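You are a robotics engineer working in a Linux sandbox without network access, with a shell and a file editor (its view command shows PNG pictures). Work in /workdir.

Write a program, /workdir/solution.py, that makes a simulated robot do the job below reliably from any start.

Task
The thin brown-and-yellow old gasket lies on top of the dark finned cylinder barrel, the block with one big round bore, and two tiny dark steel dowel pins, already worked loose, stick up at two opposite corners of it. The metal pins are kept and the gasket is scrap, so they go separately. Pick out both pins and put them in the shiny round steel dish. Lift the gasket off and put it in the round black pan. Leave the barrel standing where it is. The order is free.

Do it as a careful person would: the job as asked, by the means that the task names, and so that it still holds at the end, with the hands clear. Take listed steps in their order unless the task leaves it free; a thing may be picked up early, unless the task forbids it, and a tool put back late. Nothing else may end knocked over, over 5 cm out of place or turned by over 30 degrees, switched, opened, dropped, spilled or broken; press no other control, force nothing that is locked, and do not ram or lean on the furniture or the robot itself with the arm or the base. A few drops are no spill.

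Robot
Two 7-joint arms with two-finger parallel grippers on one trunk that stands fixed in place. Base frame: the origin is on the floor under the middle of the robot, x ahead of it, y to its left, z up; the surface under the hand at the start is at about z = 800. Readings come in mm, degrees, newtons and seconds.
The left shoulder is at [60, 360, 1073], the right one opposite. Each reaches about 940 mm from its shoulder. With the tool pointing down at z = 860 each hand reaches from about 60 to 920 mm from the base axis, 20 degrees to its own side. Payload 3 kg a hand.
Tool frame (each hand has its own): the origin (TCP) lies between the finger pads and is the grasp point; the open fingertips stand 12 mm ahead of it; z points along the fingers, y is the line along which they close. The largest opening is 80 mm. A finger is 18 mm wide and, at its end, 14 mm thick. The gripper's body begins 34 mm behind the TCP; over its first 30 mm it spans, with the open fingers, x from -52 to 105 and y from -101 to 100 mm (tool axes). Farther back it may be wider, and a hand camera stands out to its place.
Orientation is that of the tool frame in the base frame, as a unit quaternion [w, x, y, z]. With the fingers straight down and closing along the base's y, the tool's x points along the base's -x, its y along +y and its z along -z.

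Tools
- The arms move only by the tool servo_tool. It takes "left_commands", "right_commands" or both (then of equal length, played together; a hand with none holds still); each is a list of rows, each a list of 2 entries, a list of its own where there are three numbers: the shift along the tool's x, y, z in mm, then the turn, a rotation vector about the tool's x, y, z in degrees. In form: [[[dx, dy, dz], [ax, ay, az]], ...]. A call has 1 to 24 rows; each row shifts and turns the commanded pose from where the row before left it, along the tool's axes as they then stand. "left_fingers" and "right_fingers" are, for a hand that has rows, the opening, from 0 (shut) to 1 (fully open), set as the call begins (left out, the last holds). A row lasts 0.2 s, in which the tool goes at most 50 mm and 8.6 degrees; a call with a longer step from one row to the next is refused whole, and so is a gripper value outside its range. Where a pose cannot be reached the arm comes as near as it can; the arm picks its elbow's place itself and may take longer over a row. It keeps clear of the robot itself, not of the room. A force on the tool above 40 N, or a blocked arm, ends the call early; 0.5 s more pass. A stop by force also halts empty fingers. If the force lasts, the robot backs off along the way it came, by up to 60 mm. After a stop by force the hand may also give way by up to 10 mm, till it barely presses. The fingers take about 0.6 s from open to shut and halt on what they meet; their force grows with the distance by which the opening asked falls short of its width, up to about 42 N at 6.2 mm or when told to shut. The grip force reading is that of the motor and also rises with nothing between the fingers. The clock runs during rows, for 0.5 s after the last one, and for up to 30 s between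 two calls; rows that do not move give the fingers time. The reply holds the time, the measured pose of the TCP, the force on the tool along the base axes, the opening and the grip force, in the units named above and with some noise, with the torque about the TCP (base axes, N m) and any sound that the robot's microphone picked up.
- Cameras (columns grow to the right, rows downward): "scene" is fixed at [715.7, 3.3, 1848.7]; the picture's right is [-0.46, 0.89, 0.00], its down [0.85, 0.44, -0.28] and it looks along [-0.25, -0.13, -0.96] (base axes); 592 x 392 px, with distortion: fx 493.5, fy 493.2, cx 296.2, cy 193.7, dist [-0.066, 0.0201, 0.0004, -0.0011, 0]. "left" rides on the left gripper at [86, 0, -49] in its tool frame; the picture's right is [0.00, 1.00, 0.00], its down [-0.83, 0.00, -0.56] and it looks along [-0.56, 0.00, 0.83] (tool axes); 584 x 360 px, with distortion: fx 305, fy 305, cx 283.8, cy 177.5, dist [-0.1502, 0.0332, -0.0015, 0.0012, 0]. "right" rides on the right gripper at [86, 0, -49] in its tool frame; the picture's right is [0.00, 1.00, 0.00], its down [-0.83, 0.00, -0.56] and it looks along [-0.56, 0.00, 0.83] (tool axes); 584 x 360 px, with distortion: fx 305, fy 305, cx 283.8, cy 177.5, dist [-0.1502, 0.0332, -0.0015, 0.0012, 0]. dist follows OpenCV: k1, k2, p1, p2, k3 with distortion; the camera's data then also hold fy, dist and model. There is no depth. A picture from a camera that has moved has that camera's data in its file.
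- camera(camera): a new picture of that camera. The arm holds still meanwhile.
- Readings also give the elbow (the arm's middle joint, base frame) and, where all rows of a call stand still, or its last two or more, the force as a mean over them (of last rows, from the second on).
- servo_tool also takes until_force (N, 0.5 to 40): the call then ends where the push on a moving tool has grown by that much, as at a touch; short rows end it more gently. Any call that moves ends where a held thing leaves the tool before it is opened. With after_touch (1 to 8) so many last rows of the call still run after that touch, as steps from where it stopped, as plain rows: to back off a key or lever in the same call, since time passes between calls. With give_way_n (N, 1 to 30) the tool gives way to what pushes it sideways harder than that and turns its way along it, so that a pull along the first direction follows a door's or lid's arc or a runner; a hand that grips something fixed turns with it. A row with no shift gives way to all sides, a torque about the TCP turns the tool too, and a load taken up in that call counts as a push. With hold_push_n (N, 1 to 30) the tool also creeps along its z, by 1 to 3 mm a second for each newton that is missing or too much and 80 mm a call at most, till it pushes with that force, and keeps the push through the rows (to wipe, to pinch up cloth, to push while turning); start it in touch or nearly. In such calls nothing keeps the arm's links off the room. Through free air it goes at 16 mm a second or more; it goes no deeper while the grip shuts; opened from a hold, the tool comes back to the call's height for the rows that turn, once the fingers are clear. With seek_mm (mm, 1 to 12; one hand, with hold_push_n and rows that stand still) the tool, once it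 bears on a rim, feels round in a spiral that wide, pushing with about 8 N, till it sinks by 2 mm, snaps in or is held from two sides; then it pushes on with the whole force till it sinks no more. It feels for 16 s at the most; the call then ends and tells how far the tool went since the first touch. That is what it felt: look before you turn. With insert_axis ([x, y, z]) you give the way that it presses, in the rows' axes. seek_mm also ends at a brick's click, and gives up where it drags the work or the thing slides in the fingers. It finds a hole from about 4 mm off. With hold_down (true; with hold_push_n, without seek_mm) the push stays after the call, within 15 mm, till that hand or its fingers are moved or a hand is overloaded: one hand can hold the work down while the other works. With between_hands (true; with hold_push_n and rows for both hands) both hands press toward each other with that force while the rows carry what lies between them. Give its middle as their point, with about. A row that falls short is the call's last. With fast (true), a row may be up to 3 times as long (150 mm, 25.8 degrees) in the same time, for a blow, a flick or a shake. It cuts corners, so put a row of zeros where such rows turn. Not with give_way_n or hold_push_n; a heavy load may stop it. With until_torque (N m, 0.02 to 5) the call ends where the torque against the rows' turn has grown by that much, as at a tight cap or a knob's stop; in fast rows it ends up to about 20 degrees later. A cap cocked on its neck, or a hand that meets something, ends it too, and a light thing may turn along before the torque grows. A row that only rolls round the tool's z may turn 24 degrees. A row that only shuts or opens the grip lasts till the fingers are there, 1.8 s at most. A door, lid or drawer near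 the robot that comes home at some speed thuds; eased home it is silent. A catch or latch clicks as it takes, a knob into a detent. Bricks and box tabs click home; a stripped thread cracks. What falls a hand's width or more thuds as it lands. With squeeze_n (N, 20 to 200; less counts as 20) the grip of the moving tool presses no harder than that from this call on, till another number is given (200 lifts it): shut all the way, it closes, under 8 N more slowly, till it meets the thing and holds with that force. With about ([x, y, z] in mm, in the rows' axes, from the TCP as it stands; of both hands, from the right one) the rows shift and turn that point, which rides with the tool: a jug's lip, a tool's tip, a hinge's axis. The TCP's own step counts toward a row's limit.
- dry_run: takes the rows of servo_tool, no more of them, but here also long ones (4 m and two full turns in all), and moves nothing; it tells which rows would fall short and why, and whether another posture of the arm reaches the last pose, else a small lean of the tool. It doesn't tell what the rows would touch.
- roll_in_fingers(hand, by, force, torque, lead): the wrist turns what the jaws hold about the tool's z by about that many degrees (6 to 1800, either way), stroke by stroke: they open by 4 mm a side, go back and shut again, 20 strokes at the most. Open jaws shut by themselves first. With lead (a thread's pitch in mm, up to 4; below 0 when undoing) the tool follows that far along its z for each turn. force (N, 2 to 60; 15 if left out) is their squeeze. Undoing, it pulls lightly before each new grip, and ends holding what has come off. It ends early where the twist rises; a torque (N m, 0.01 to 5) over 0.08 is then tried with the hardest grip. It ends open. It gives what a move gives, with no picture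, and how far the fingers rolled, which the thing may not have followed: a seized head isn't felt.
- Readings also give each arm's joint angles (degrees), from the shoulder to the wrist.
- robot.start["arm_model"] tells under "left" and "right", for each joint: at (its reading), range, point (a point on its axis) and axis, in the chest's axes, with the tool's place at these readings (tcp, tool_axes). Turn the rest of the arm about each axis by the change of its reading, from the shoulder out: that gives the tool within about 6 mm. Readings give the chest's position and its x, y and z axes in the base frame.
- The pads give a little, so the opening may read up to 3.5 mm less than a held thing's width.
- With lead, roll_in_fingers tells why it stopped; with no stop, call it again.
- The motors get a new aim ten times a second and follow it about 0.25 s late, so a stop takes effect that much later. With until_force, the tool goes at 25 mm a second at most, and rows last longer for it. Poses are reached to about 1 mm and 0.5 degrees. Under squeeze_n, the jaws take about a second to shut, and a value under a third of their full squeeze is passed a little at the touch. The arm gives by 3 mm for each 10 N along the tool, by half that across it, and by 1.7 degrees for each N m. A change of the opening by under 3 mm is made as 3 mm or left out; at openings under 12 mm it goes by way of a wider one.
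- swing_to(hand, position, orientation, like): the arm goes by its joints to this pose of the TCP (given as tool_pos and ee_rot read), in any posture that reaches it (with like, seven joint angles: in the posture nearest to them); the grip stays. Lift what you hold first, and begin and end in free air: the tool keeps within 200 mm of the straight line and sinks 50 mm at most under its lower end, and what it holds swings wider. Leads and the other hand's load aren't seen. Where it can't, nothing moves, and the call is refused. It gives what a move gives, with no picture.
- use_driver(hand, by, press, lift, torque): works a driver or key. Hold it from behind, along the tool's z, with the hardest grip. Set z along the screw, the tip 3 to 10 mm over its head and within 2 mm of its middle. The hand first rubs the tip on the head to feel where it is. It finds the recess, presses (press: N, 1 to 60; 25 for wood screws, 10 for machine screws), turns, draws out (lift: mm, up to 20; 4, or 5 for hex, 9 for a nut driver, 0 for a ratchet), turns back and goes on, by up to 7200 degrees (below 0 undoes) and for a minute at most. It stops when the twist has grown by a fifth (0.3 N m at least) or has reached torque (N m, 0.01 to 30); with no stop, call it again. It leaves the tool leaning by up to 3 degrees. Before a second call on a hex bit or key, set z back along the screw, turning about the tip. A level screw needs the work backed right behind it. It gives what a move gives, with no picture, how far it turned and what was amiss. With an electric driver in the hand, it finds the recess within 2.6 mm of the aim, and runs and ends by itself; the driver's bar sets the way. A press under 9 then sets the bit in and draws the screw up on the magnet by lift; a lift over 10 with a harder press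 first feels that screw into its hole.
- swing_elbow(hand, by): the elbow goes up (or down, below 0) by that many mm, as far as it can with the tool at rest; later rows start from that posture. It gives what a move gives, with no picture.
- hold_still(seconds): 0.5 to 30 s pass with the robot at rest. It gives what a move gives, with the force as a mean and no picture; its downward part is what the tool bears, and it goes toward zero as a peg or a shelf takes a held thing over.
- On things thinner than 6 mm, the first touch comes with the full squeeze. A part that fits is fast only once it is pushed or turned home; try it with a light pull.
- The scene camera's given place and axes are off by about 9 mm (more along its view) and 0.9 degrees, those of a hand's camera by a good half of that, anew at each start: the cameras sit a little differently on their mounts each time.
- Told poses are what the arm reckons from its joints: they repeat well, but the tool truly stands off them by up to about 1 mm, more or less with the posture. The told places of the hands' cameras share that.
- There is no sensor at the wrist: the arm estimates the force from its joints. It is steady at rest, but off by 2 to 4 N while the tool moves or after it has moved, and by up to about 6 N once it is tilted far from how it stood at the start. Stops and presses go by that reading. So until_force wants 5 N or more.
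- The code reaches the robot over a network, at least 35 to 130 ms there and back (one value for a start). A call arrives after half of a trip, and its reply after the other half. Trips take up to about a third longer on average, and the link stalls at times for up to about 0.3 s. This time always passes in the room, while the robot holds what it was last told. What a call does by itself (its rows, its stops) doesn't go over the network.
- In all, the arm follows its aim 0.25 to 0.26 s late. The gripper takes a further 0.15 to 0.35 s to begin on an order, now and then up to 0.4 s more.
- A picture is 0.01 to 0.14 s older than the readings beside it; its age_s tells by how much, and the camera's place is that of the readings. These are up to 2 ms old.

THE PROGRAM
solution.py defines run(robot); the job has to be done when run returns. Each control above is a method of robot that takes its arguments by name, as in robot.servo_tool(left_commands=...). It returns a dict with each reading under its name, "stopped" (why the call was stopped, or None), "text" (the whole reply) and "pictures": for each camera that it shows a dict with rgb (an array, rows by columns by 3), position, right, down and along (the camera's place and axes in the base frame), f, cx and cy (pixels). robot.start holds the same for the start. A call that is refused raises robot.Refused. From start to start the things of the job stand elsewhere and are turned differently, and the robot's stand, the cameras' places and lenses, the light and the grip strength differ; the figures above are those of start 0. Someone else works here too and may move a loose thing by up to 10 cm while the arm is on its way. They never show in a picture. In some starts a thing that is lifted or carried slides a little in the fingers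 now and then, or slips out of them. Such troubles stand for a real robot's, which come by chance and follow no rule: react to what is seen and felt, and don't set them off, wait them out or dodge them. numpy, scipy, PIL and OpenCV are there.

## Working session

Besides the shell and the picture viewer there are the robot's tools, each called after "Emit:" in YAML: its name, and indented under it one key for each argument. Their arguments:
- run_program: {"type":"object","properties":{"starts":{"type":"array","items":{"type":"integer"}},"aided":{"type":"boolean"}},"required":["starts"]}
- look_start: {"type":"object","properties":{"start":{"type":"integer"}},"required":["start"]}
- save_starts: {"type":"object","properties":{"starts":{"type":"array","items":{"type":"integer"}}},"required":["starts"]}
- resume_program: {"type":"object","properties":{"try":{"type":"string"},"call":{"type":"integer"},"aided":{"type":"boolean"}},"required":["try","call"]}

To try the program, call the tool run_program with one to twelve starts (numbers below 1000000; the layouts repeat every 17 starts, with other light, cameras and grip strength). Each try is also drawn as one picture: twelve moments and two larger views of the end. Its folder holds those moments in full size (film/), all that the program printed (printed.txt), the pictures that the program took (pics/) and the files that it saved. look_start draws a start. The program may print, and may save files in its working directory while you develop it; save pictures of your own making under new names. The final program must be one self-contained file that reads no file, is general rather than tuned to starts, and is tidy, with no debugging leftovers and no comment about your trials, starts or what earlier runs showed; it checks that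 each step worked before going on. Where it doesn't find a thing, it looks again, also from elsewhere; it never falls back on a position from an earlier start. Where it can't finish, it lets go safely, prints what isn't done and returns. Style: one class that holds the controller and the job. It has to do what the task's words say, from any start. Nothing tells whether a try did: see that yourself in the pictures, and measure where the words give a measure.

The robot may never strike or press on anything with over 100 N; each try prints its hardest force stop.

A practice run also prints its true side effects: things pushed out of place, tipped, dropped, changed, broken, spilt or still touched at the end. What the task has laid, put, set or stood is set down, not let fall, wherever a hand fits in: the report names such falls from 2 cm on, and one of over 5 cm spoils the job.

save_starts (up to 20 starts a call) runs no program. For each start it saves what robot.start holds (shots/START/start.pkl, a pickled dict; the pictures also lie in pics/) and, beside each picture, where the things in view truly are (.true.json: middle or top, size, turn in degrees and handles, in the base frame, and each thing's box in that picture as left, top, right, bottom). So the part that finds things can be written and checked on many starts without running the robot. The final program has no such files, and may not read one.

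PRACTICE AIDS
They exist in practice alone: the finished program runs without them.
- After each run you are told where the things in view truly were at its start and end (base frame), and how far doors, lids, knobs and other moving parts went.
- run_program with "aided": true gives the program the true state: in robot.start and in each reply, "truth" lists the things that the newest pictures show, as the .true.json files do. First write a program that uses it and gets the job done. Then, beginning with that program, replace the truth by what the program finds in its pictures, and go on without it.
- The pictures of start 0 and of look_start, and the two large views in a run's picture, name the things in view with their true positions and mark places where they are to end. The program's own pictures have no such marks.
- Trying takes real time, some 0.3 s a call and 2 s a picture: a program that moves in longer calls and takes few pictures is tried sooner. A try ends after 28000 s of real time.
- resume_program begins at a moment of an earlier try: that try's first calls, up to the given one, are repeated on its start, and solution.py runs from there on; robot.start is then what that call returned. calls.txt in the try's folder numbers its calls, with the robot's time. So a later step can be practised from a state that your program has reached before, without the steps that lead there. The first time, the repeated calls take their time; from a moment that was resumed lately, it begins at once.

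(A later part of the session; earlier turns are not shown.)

```bash
cd /workdir; sed -n 720,915p solution.py; sed -n 76,106p runs/059_start189/calls.txt
```

```text
                self.work_with(hand)
        raise RuntimeError("the barrel cannot be measured")

    # ------------------------------------------------------------------ the pins

    def holds_pin(self, hand):
        return 4.5 < self.now[f"{hand}_grip_width"] < PIN_LENGTH + 3

    def untried(self, pins):
        """Those pins at places that have not been gripped in vain twice."""
        return [pin for pin in pins if sum(np.linalg.norm(pin[1] - place) < 8 for place in self.missed) < 2]

    def pin_on_barrel(self, hand):
        """The clearest pin on the barrel. What else looks like one while both are accounted for is noted."""
        pictures, self.standing = self.inspect_barrel(hand), []
        pins = self.find_pins(pictures, self.from_gasket(self.barrel, GASKET_MIDDLE), self.barrel[2], 60)
        pins = [pin for pin in pins if self.over_barrel(pin[1], 0)]
        self.standing = [foot for score, foot, turn in pins if turn is None and score > 1.5]
        if len(self.standing) + len(self.in_dish) == 2:
            self.likenesses += [foot for score, foot, _ in pins if score <= 1.5]
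        least = lambda foot: 1.5 if any(np.linalg.norm(foot - place) < 6 for place in self.likenesses) else 0.9
        return next((pin for pin in self.untried(pins) if pin[0] > least(pin[1])), None)

    def dish_is_full(self, hand, first):
        """Looks where the dish shows pins. True if it shows both."""
        if not self.see_vessel(hand, "dish"):
            raise RuntimeError("the dish is gone")
        floor = self.floor("dish")
        pins = self.find_pins(self.views(hand, floor, 190, first=first), floor, floor[2], 62)
        self.in_dish = [foot - floor for score, foot, _ in pins
                        if score > 0.8 and np.linalg.norm(foot - floor) < 62][:2]
        return len(self.in_dish) == 2

    def stray_pin(self, hand, middle, first):
        """A pin on the table or in the pan around a place: hints from a wide view, checked from close by."""
        def seen(pictures, *square):
            pins = self.untried(self.find_pins(pictures, *square))
            return [pin for pin in pins if not self.is_coloured(pictures[0], pin[1])]

        wide = self.views(hand, np.append(middle[:2], TABLE), 270, count=1, first=first)
        hints = [foot for score, foot, _ in seen(wide, middle, TABLE, 130)
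                 if score > 0.8 and self.relief(foot) < TABLE + 8 and foot[0] > PLATE_FRONT + 60]
        for hint in hints[:3]:
            with suppress(RuntimeError):
                pins = seen(self.views(hand, hint, 190), hint, float(self.relief(hint)), 20)
                if pins and pins[0][0] > 0.7:
                    return pins[0]
        return None

    def pins_to_try(self, hand, just_lost):
        """Pins outside the dish, from the likeliest places on. A place is seen afresh after each grip in vain."""
        if just_lost and np.linalg.norm((self.lost_at[0] - self.vessels["dish"])[:2]) > VESSELS["dish"][0]:
            yield from iter(lambda: self.stray_pin(hand, self.lost_at[0], 3), None)
        if (just_lost or len(self.in_dish) == 2) and self.dish_is_full(hand, 0):
            return
        yield from iter(lambda: self.pin_on_barrel(hand), None)
        if self.dish_is_full(hand, 3):
            return
        offsets = [np.zeros(3)] * 3 + [170 * self.level(heading) for heading in range(0, 360, 45)]
        for (index, offset), centre in product(enumerate(offsets), self.lost_at[:2] or [self.barrel[:3]]):
            with suppress(RuntimeError):
                yield from iter(lambda: self.stray_pin(hand, centre + offset, 2 * index % len(VIEWS)), None)
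        raise RuntimeError("a pin is not to be found, or lies where the fingers cannot take it")

    def pin_poses(self, hand, foot, turn):
        """Poses with room at which the fingertips touch down on both sides of a pin, the easiest first."""
        def effort(choice):
            yaw, pitch, off_middle, tight = choice
            strain = abs((yaw - self.bearing(hand, foot) + 180) % 360 - 180)
            askew = 0 if turn is None else abs((yaw - turn + 90) % 180 - 90)
            return 0.15 * strain + min(3 * askew, 15 + 3 * (90 - askew)) + abs(pitch) + 5 * abs(off_middle) + 40 * tight

        choices = product(range(0, 360, 15), (0, 12, -12, 22, -22, 30, 38), (0, 5, -5), (False, True))
        fingers = self.finger_points(0)
        for yaw, pitch, off_middle, tight in sorted(choices, key=effort):
            axes, on_tip = self.pointing_down(yaw, pitch), off_middle - np.clip(pitch / 3, -8, 8)
            position = foot - axes @ (on_tip, 0, FINGER_TIP)
            position[2] = foot[2] - np.min(fingers @ axes[2])
            if abs(on_tip) <= 8 and self.has_room((position, axes), PIN_OPENING, tight):
                yield position, axes

    def pick_pin(self, hand, foot, turn):
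        """Takes a pin and lifts it clear. True if the fingers hold it."""
        self.standing = [other for other in self.standing if np.linalg.norm(other - foot) > 8]
        for position, axes in islice(self.pin_poses(hand, foot, turn), 60):
            hover = (position + 28 * UP, axes)
            if self.reaches(hand, self.way_over(hand, hover) + [(position, axes)]):
                break
        else:
            return False
        # A standing pin is taken clear of what it stands on; for a lying one the fingertips feel for the surface.
        aim, past = (position + 3.5 * UP, 0) if turn is None else (position, 4)
        if self.travel(hand, hover, PIN_OPENING) and self.lower(hand, aim, past)[1] < 4:
            self.grip(hand, 0)
            if not self.holds_pin(hand):
                self.grip(hand, PIN_OPENING)
        self.follow(hand, [(position + 23 * UP, axes)], 5.0)
        return self.holds_pin(hand)

    def dish_pose(self, hand, avoid):
        """A pose at which the fingertips touch the dish's floor, clear of these places from its middle."""
        floor = self.floor("dish")
        outward = self.bearing(hand, floor)
        for pitch in (0, -12, -22, 15):
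            axes = self.pointing_down(outward, pitch)
            for along, across in ((-28, 0), (2, 0), (30, 0), (0, 22), (0, -22), (-24, 18), (-24, -18)):
                spot = along * self.level(outward) + across * self.level(outward + 90)
                pose = (floor + spot - axes[:, 2] * FINGER_TIP + UP * 9 * abs(axes[2, 0]), axes)
                beyond = (pose[0] + 8 * self.level(outward), axes)
                if (all(np.any(np.abs((place - spot) @ axes[:, :2]) > (22, 40)) for place in avoid)
                        and self.has_room(pose, PIN_OPENING) and self.reaches(hand, self.way_over(hand, beyond))):
                    return pose
        raise RuntimeError("no free spot of the dish is in reach")

    def ways_round(self, start, goal):
        """Lists of corners from start to goal, first those that keep off the barrel's openings and the pan."""
        low, high = np.array(BARREL_BOX[0]) - 85, np.array(BARREL_BOX[1]) + 85
        corners = self.from_gasket(self.barrel, (low, (high[0], low[1]), high, (low[0], high[1])))[:, :2]
        u, v = self.to_gasket(self.barrel, start)
        exits = self.from_gasket(self.barrel, ((low[0], v), (high[0], v), (u, low[1]), (u, high[1])))[:, :2]
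        detours = [[]] + [[corners[(first + sense * index) % 4] for index in range(count)]
                          for first in range(4) for sense, count in ((1, 1), (1, 2), (-1, 2))]

        def cost(way):
            path = self.points_along(way, 6)
            distance = lambda middle: np.linalg.norm(path - middle[:2], axis=1)
            behind = self.over_barrel(path, 100) & (path[:, 0] > self.barrel[0] + 70)
            risk = (1 + 3 * behind + sum(4 * self.over_barrel(path, margin) for margin in (0, 10, 20, 40, 60))
                    + 10 * (distance(self.vessels["pan"]) < 110) + 100 * (distance(self.barrel) < RING_RADIUS + 5))
            return risk[1:] @ np.linalg.norm(np.diff(path, axis=0), axis=1)

        ways = product([[]] + list(exits[:, None]), detours)
        return sorted(([start[:2], *way_off, *detour, goal[:2]] for way_off, detour in ways), key=cost)

    def carry_pin(self, hand, pose):
        """Carries the pin low over the table to above the pose. True if it arrived there."""
        hull = np.vstack([self.body, self.finger_points(2 * PIN_RADIUS)])
        for way in self.ways_round(self.pose(hand)[0], pose[0])[:20]:
            path = self.points_along(way, 12)
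            turned = self.turning(hand, pose, len(path))
            # The fingers keep above the dish's rim wherever someone may have moved that.
            near_dish = np.linalg.norm(path - self.vessels["dish"][:2], axis=1) < VESSELS["dish"][0] + 115
            least = np.maximum(TABLE + np.where(near_dish, 62, 50),
                               [12 - self.gap((np.append(point, 0), turn), hull, 12.0)
                                for point, turn in zip(path, turned)])
            least[-1] = max(least[-1], TABLE + 72)
            steps = np.arange(len(path))
            heights = np.max(least - 6.0 * np.abs(steps[:, None] - steps), 1)
            poses = [(np.append(point, z), turn) for point, z, turn in zip(path, heights, turned)]
            if self.reaches(hand, poses[:-1:len(poses) // 23 + 1] + poses[-1:]):
                return self.follow(hand, poses, 14.0)
        return self.travel(hand, (pose[0] + 45 * UP, pose[1]))

    def place_pin(self, hand):
        """Sets the pin down on the dish's floor. False where it leaves the fingers before that."""
        avoid = list(self.in_dish)
        for attempt in range(8):
            position, axes = self.dish_pose(hand, avoid)
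            ready = self.carry_pin(hand, (position, axes)) and (attempt > 3 or self.vessel_stays(hand, "dish"))
            if ready and self.holds_pin(hand):
                touched, height = self.lower(hand, position + 3 * UP, 9)
                spot = (position - self.vessels["dish"]) * (1, 1, 0)
                if touched and height < 8 and self.holds_pin(hand):
                    self.grip(hand, PIN_OPENING)
                    self.in_dish.append(spot)
                    self.shift(hand, 45 * UP)
                    return True
                avoid = self.in_dish + [spot]
            if not self.holds_pin(hand):
                return False
        raise RuntimeError("a pin cannot be set down in the dish")

    def take_next_pin(self, hand, just_lost):
        """True once the fingers hold a pin, False where the dish shows both."""
        for _, foot, turn in islice(self.pins_to_try(hand, just_lost), 12):
            if self.pick_pin(hand, foot, turn):
                return True
            self.missed.append(foot)
            self.park(hand)
        if len(self.in_dish) < 2:
            raise RuntimeError("a pin cannot be gripped")
        return False

    def move_pins(self, hand):
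        self.work_with(hand)
        just_lost = False
        for _ in range(10):
            if not self.take_next_pin(hand, just_lost):
                return
            just_lost = not self.place_pin(hand)
            if just_lost:
                self.lost_at.insert(0, self.pose(hand)[0])
        raise RuntimeError("the pins keep getting away")

    # ------------------------------------------------------------------ the gasket

76 87.7 s servo_tool
77 89.1 s servo_tool
78 89.1 s dry_run
79 89.2 s dry_run
80 94.5 s servo_tool
81 99.8 s servo_tool
82 102.4 s servo_tool
83 103.1 s servo_tool
84 103.2 s camera
85 104.5 s servo_tool
86 105.3 s servo_tool
87 105.3 s camera
88 107.5 s servo_tool
89 109.3 s servo_tool
90 110.1 s servo_tool
91 111.8 s servo_tool
92 112.9 s servo_tool
93 113.0 s dry_run
94 114.9 s servo_tool
95 115.7 s servo_tool
96 115.7 s camera
97 115.8 s dry_run
98 119.1 s servo_tool
99 119.9 s servo_tool
100 119.9 s camera
101 120.0 s dry_run
102 122.5 s servo_tool
103 123.2 s servo_tool
104 123.3 s camera
105 123.3 s dry_run
106 126.7 s servo_tool
```

```bash
cd /workdir; python3 - <<'E'
from PIL import Image
n=['053','058','062','067','099','103','113','122']
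ims=[Image.open(f'runs/059_start189/pics/{k}_right.png') for k in n]
w,h=ims[0].size
S=Image.new('RGB',(w*2,h*4))
for i,m in enumerate(ims): S.paste(m,((i%2)*w,(i//2)*h))
S.save('/tmp/s189.png')
E
```

```text
(no output)
```

View /tmp/s189.png

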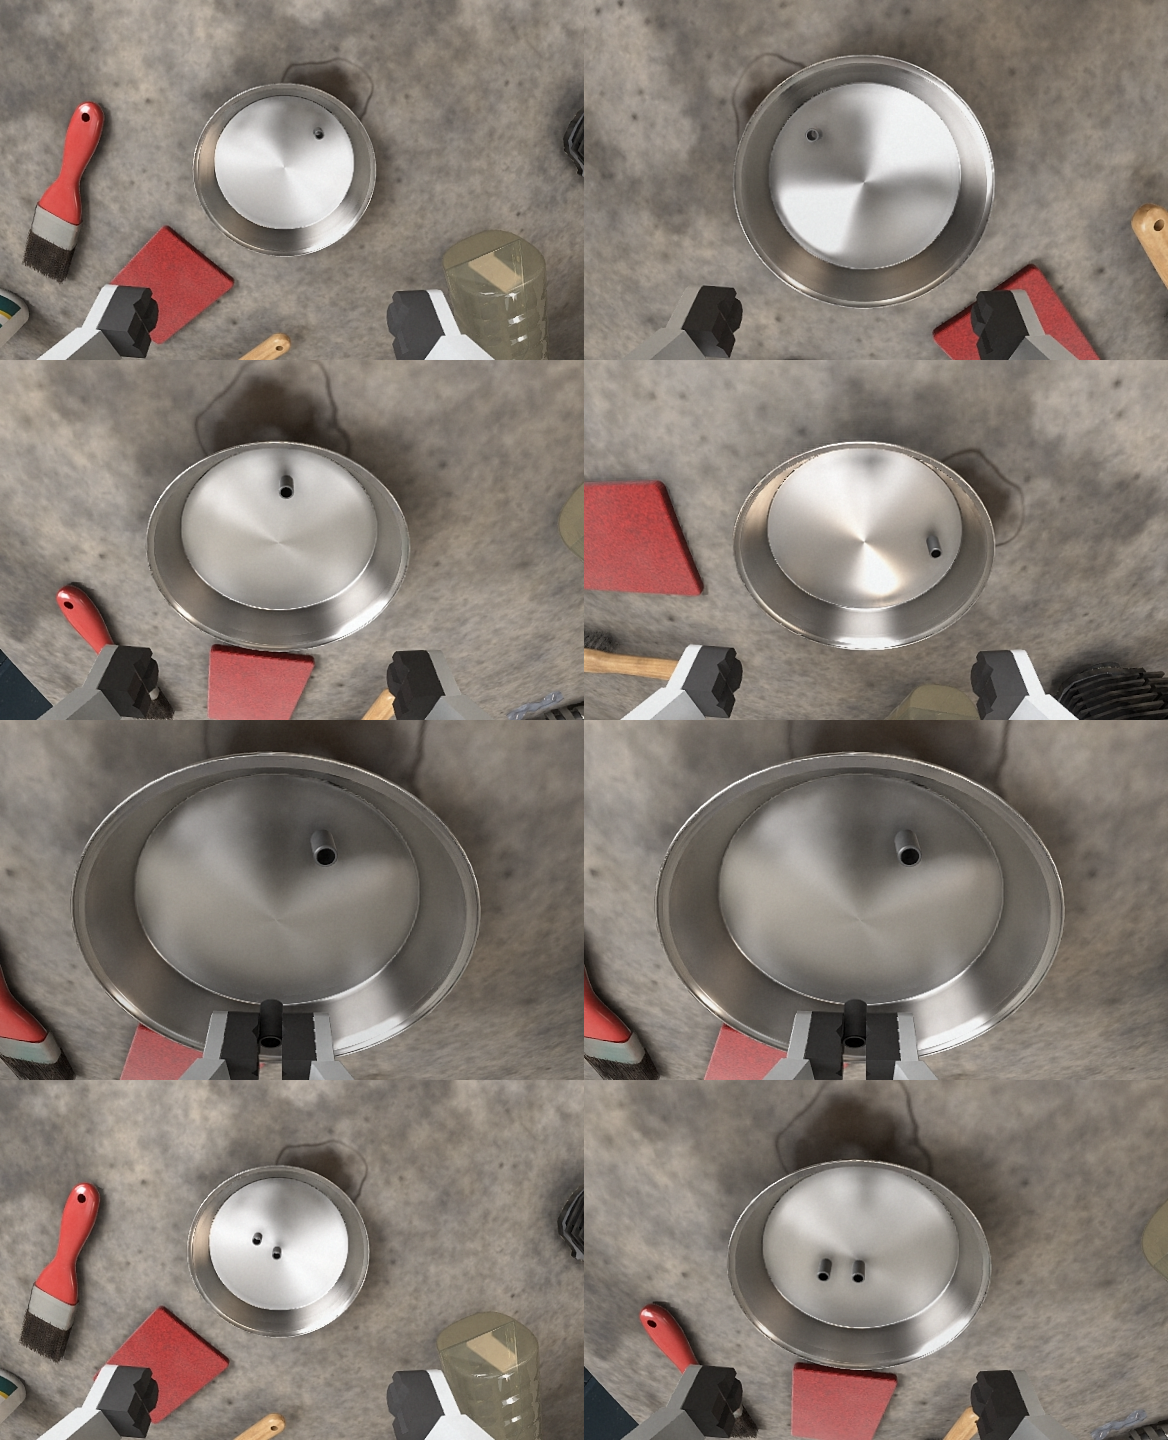

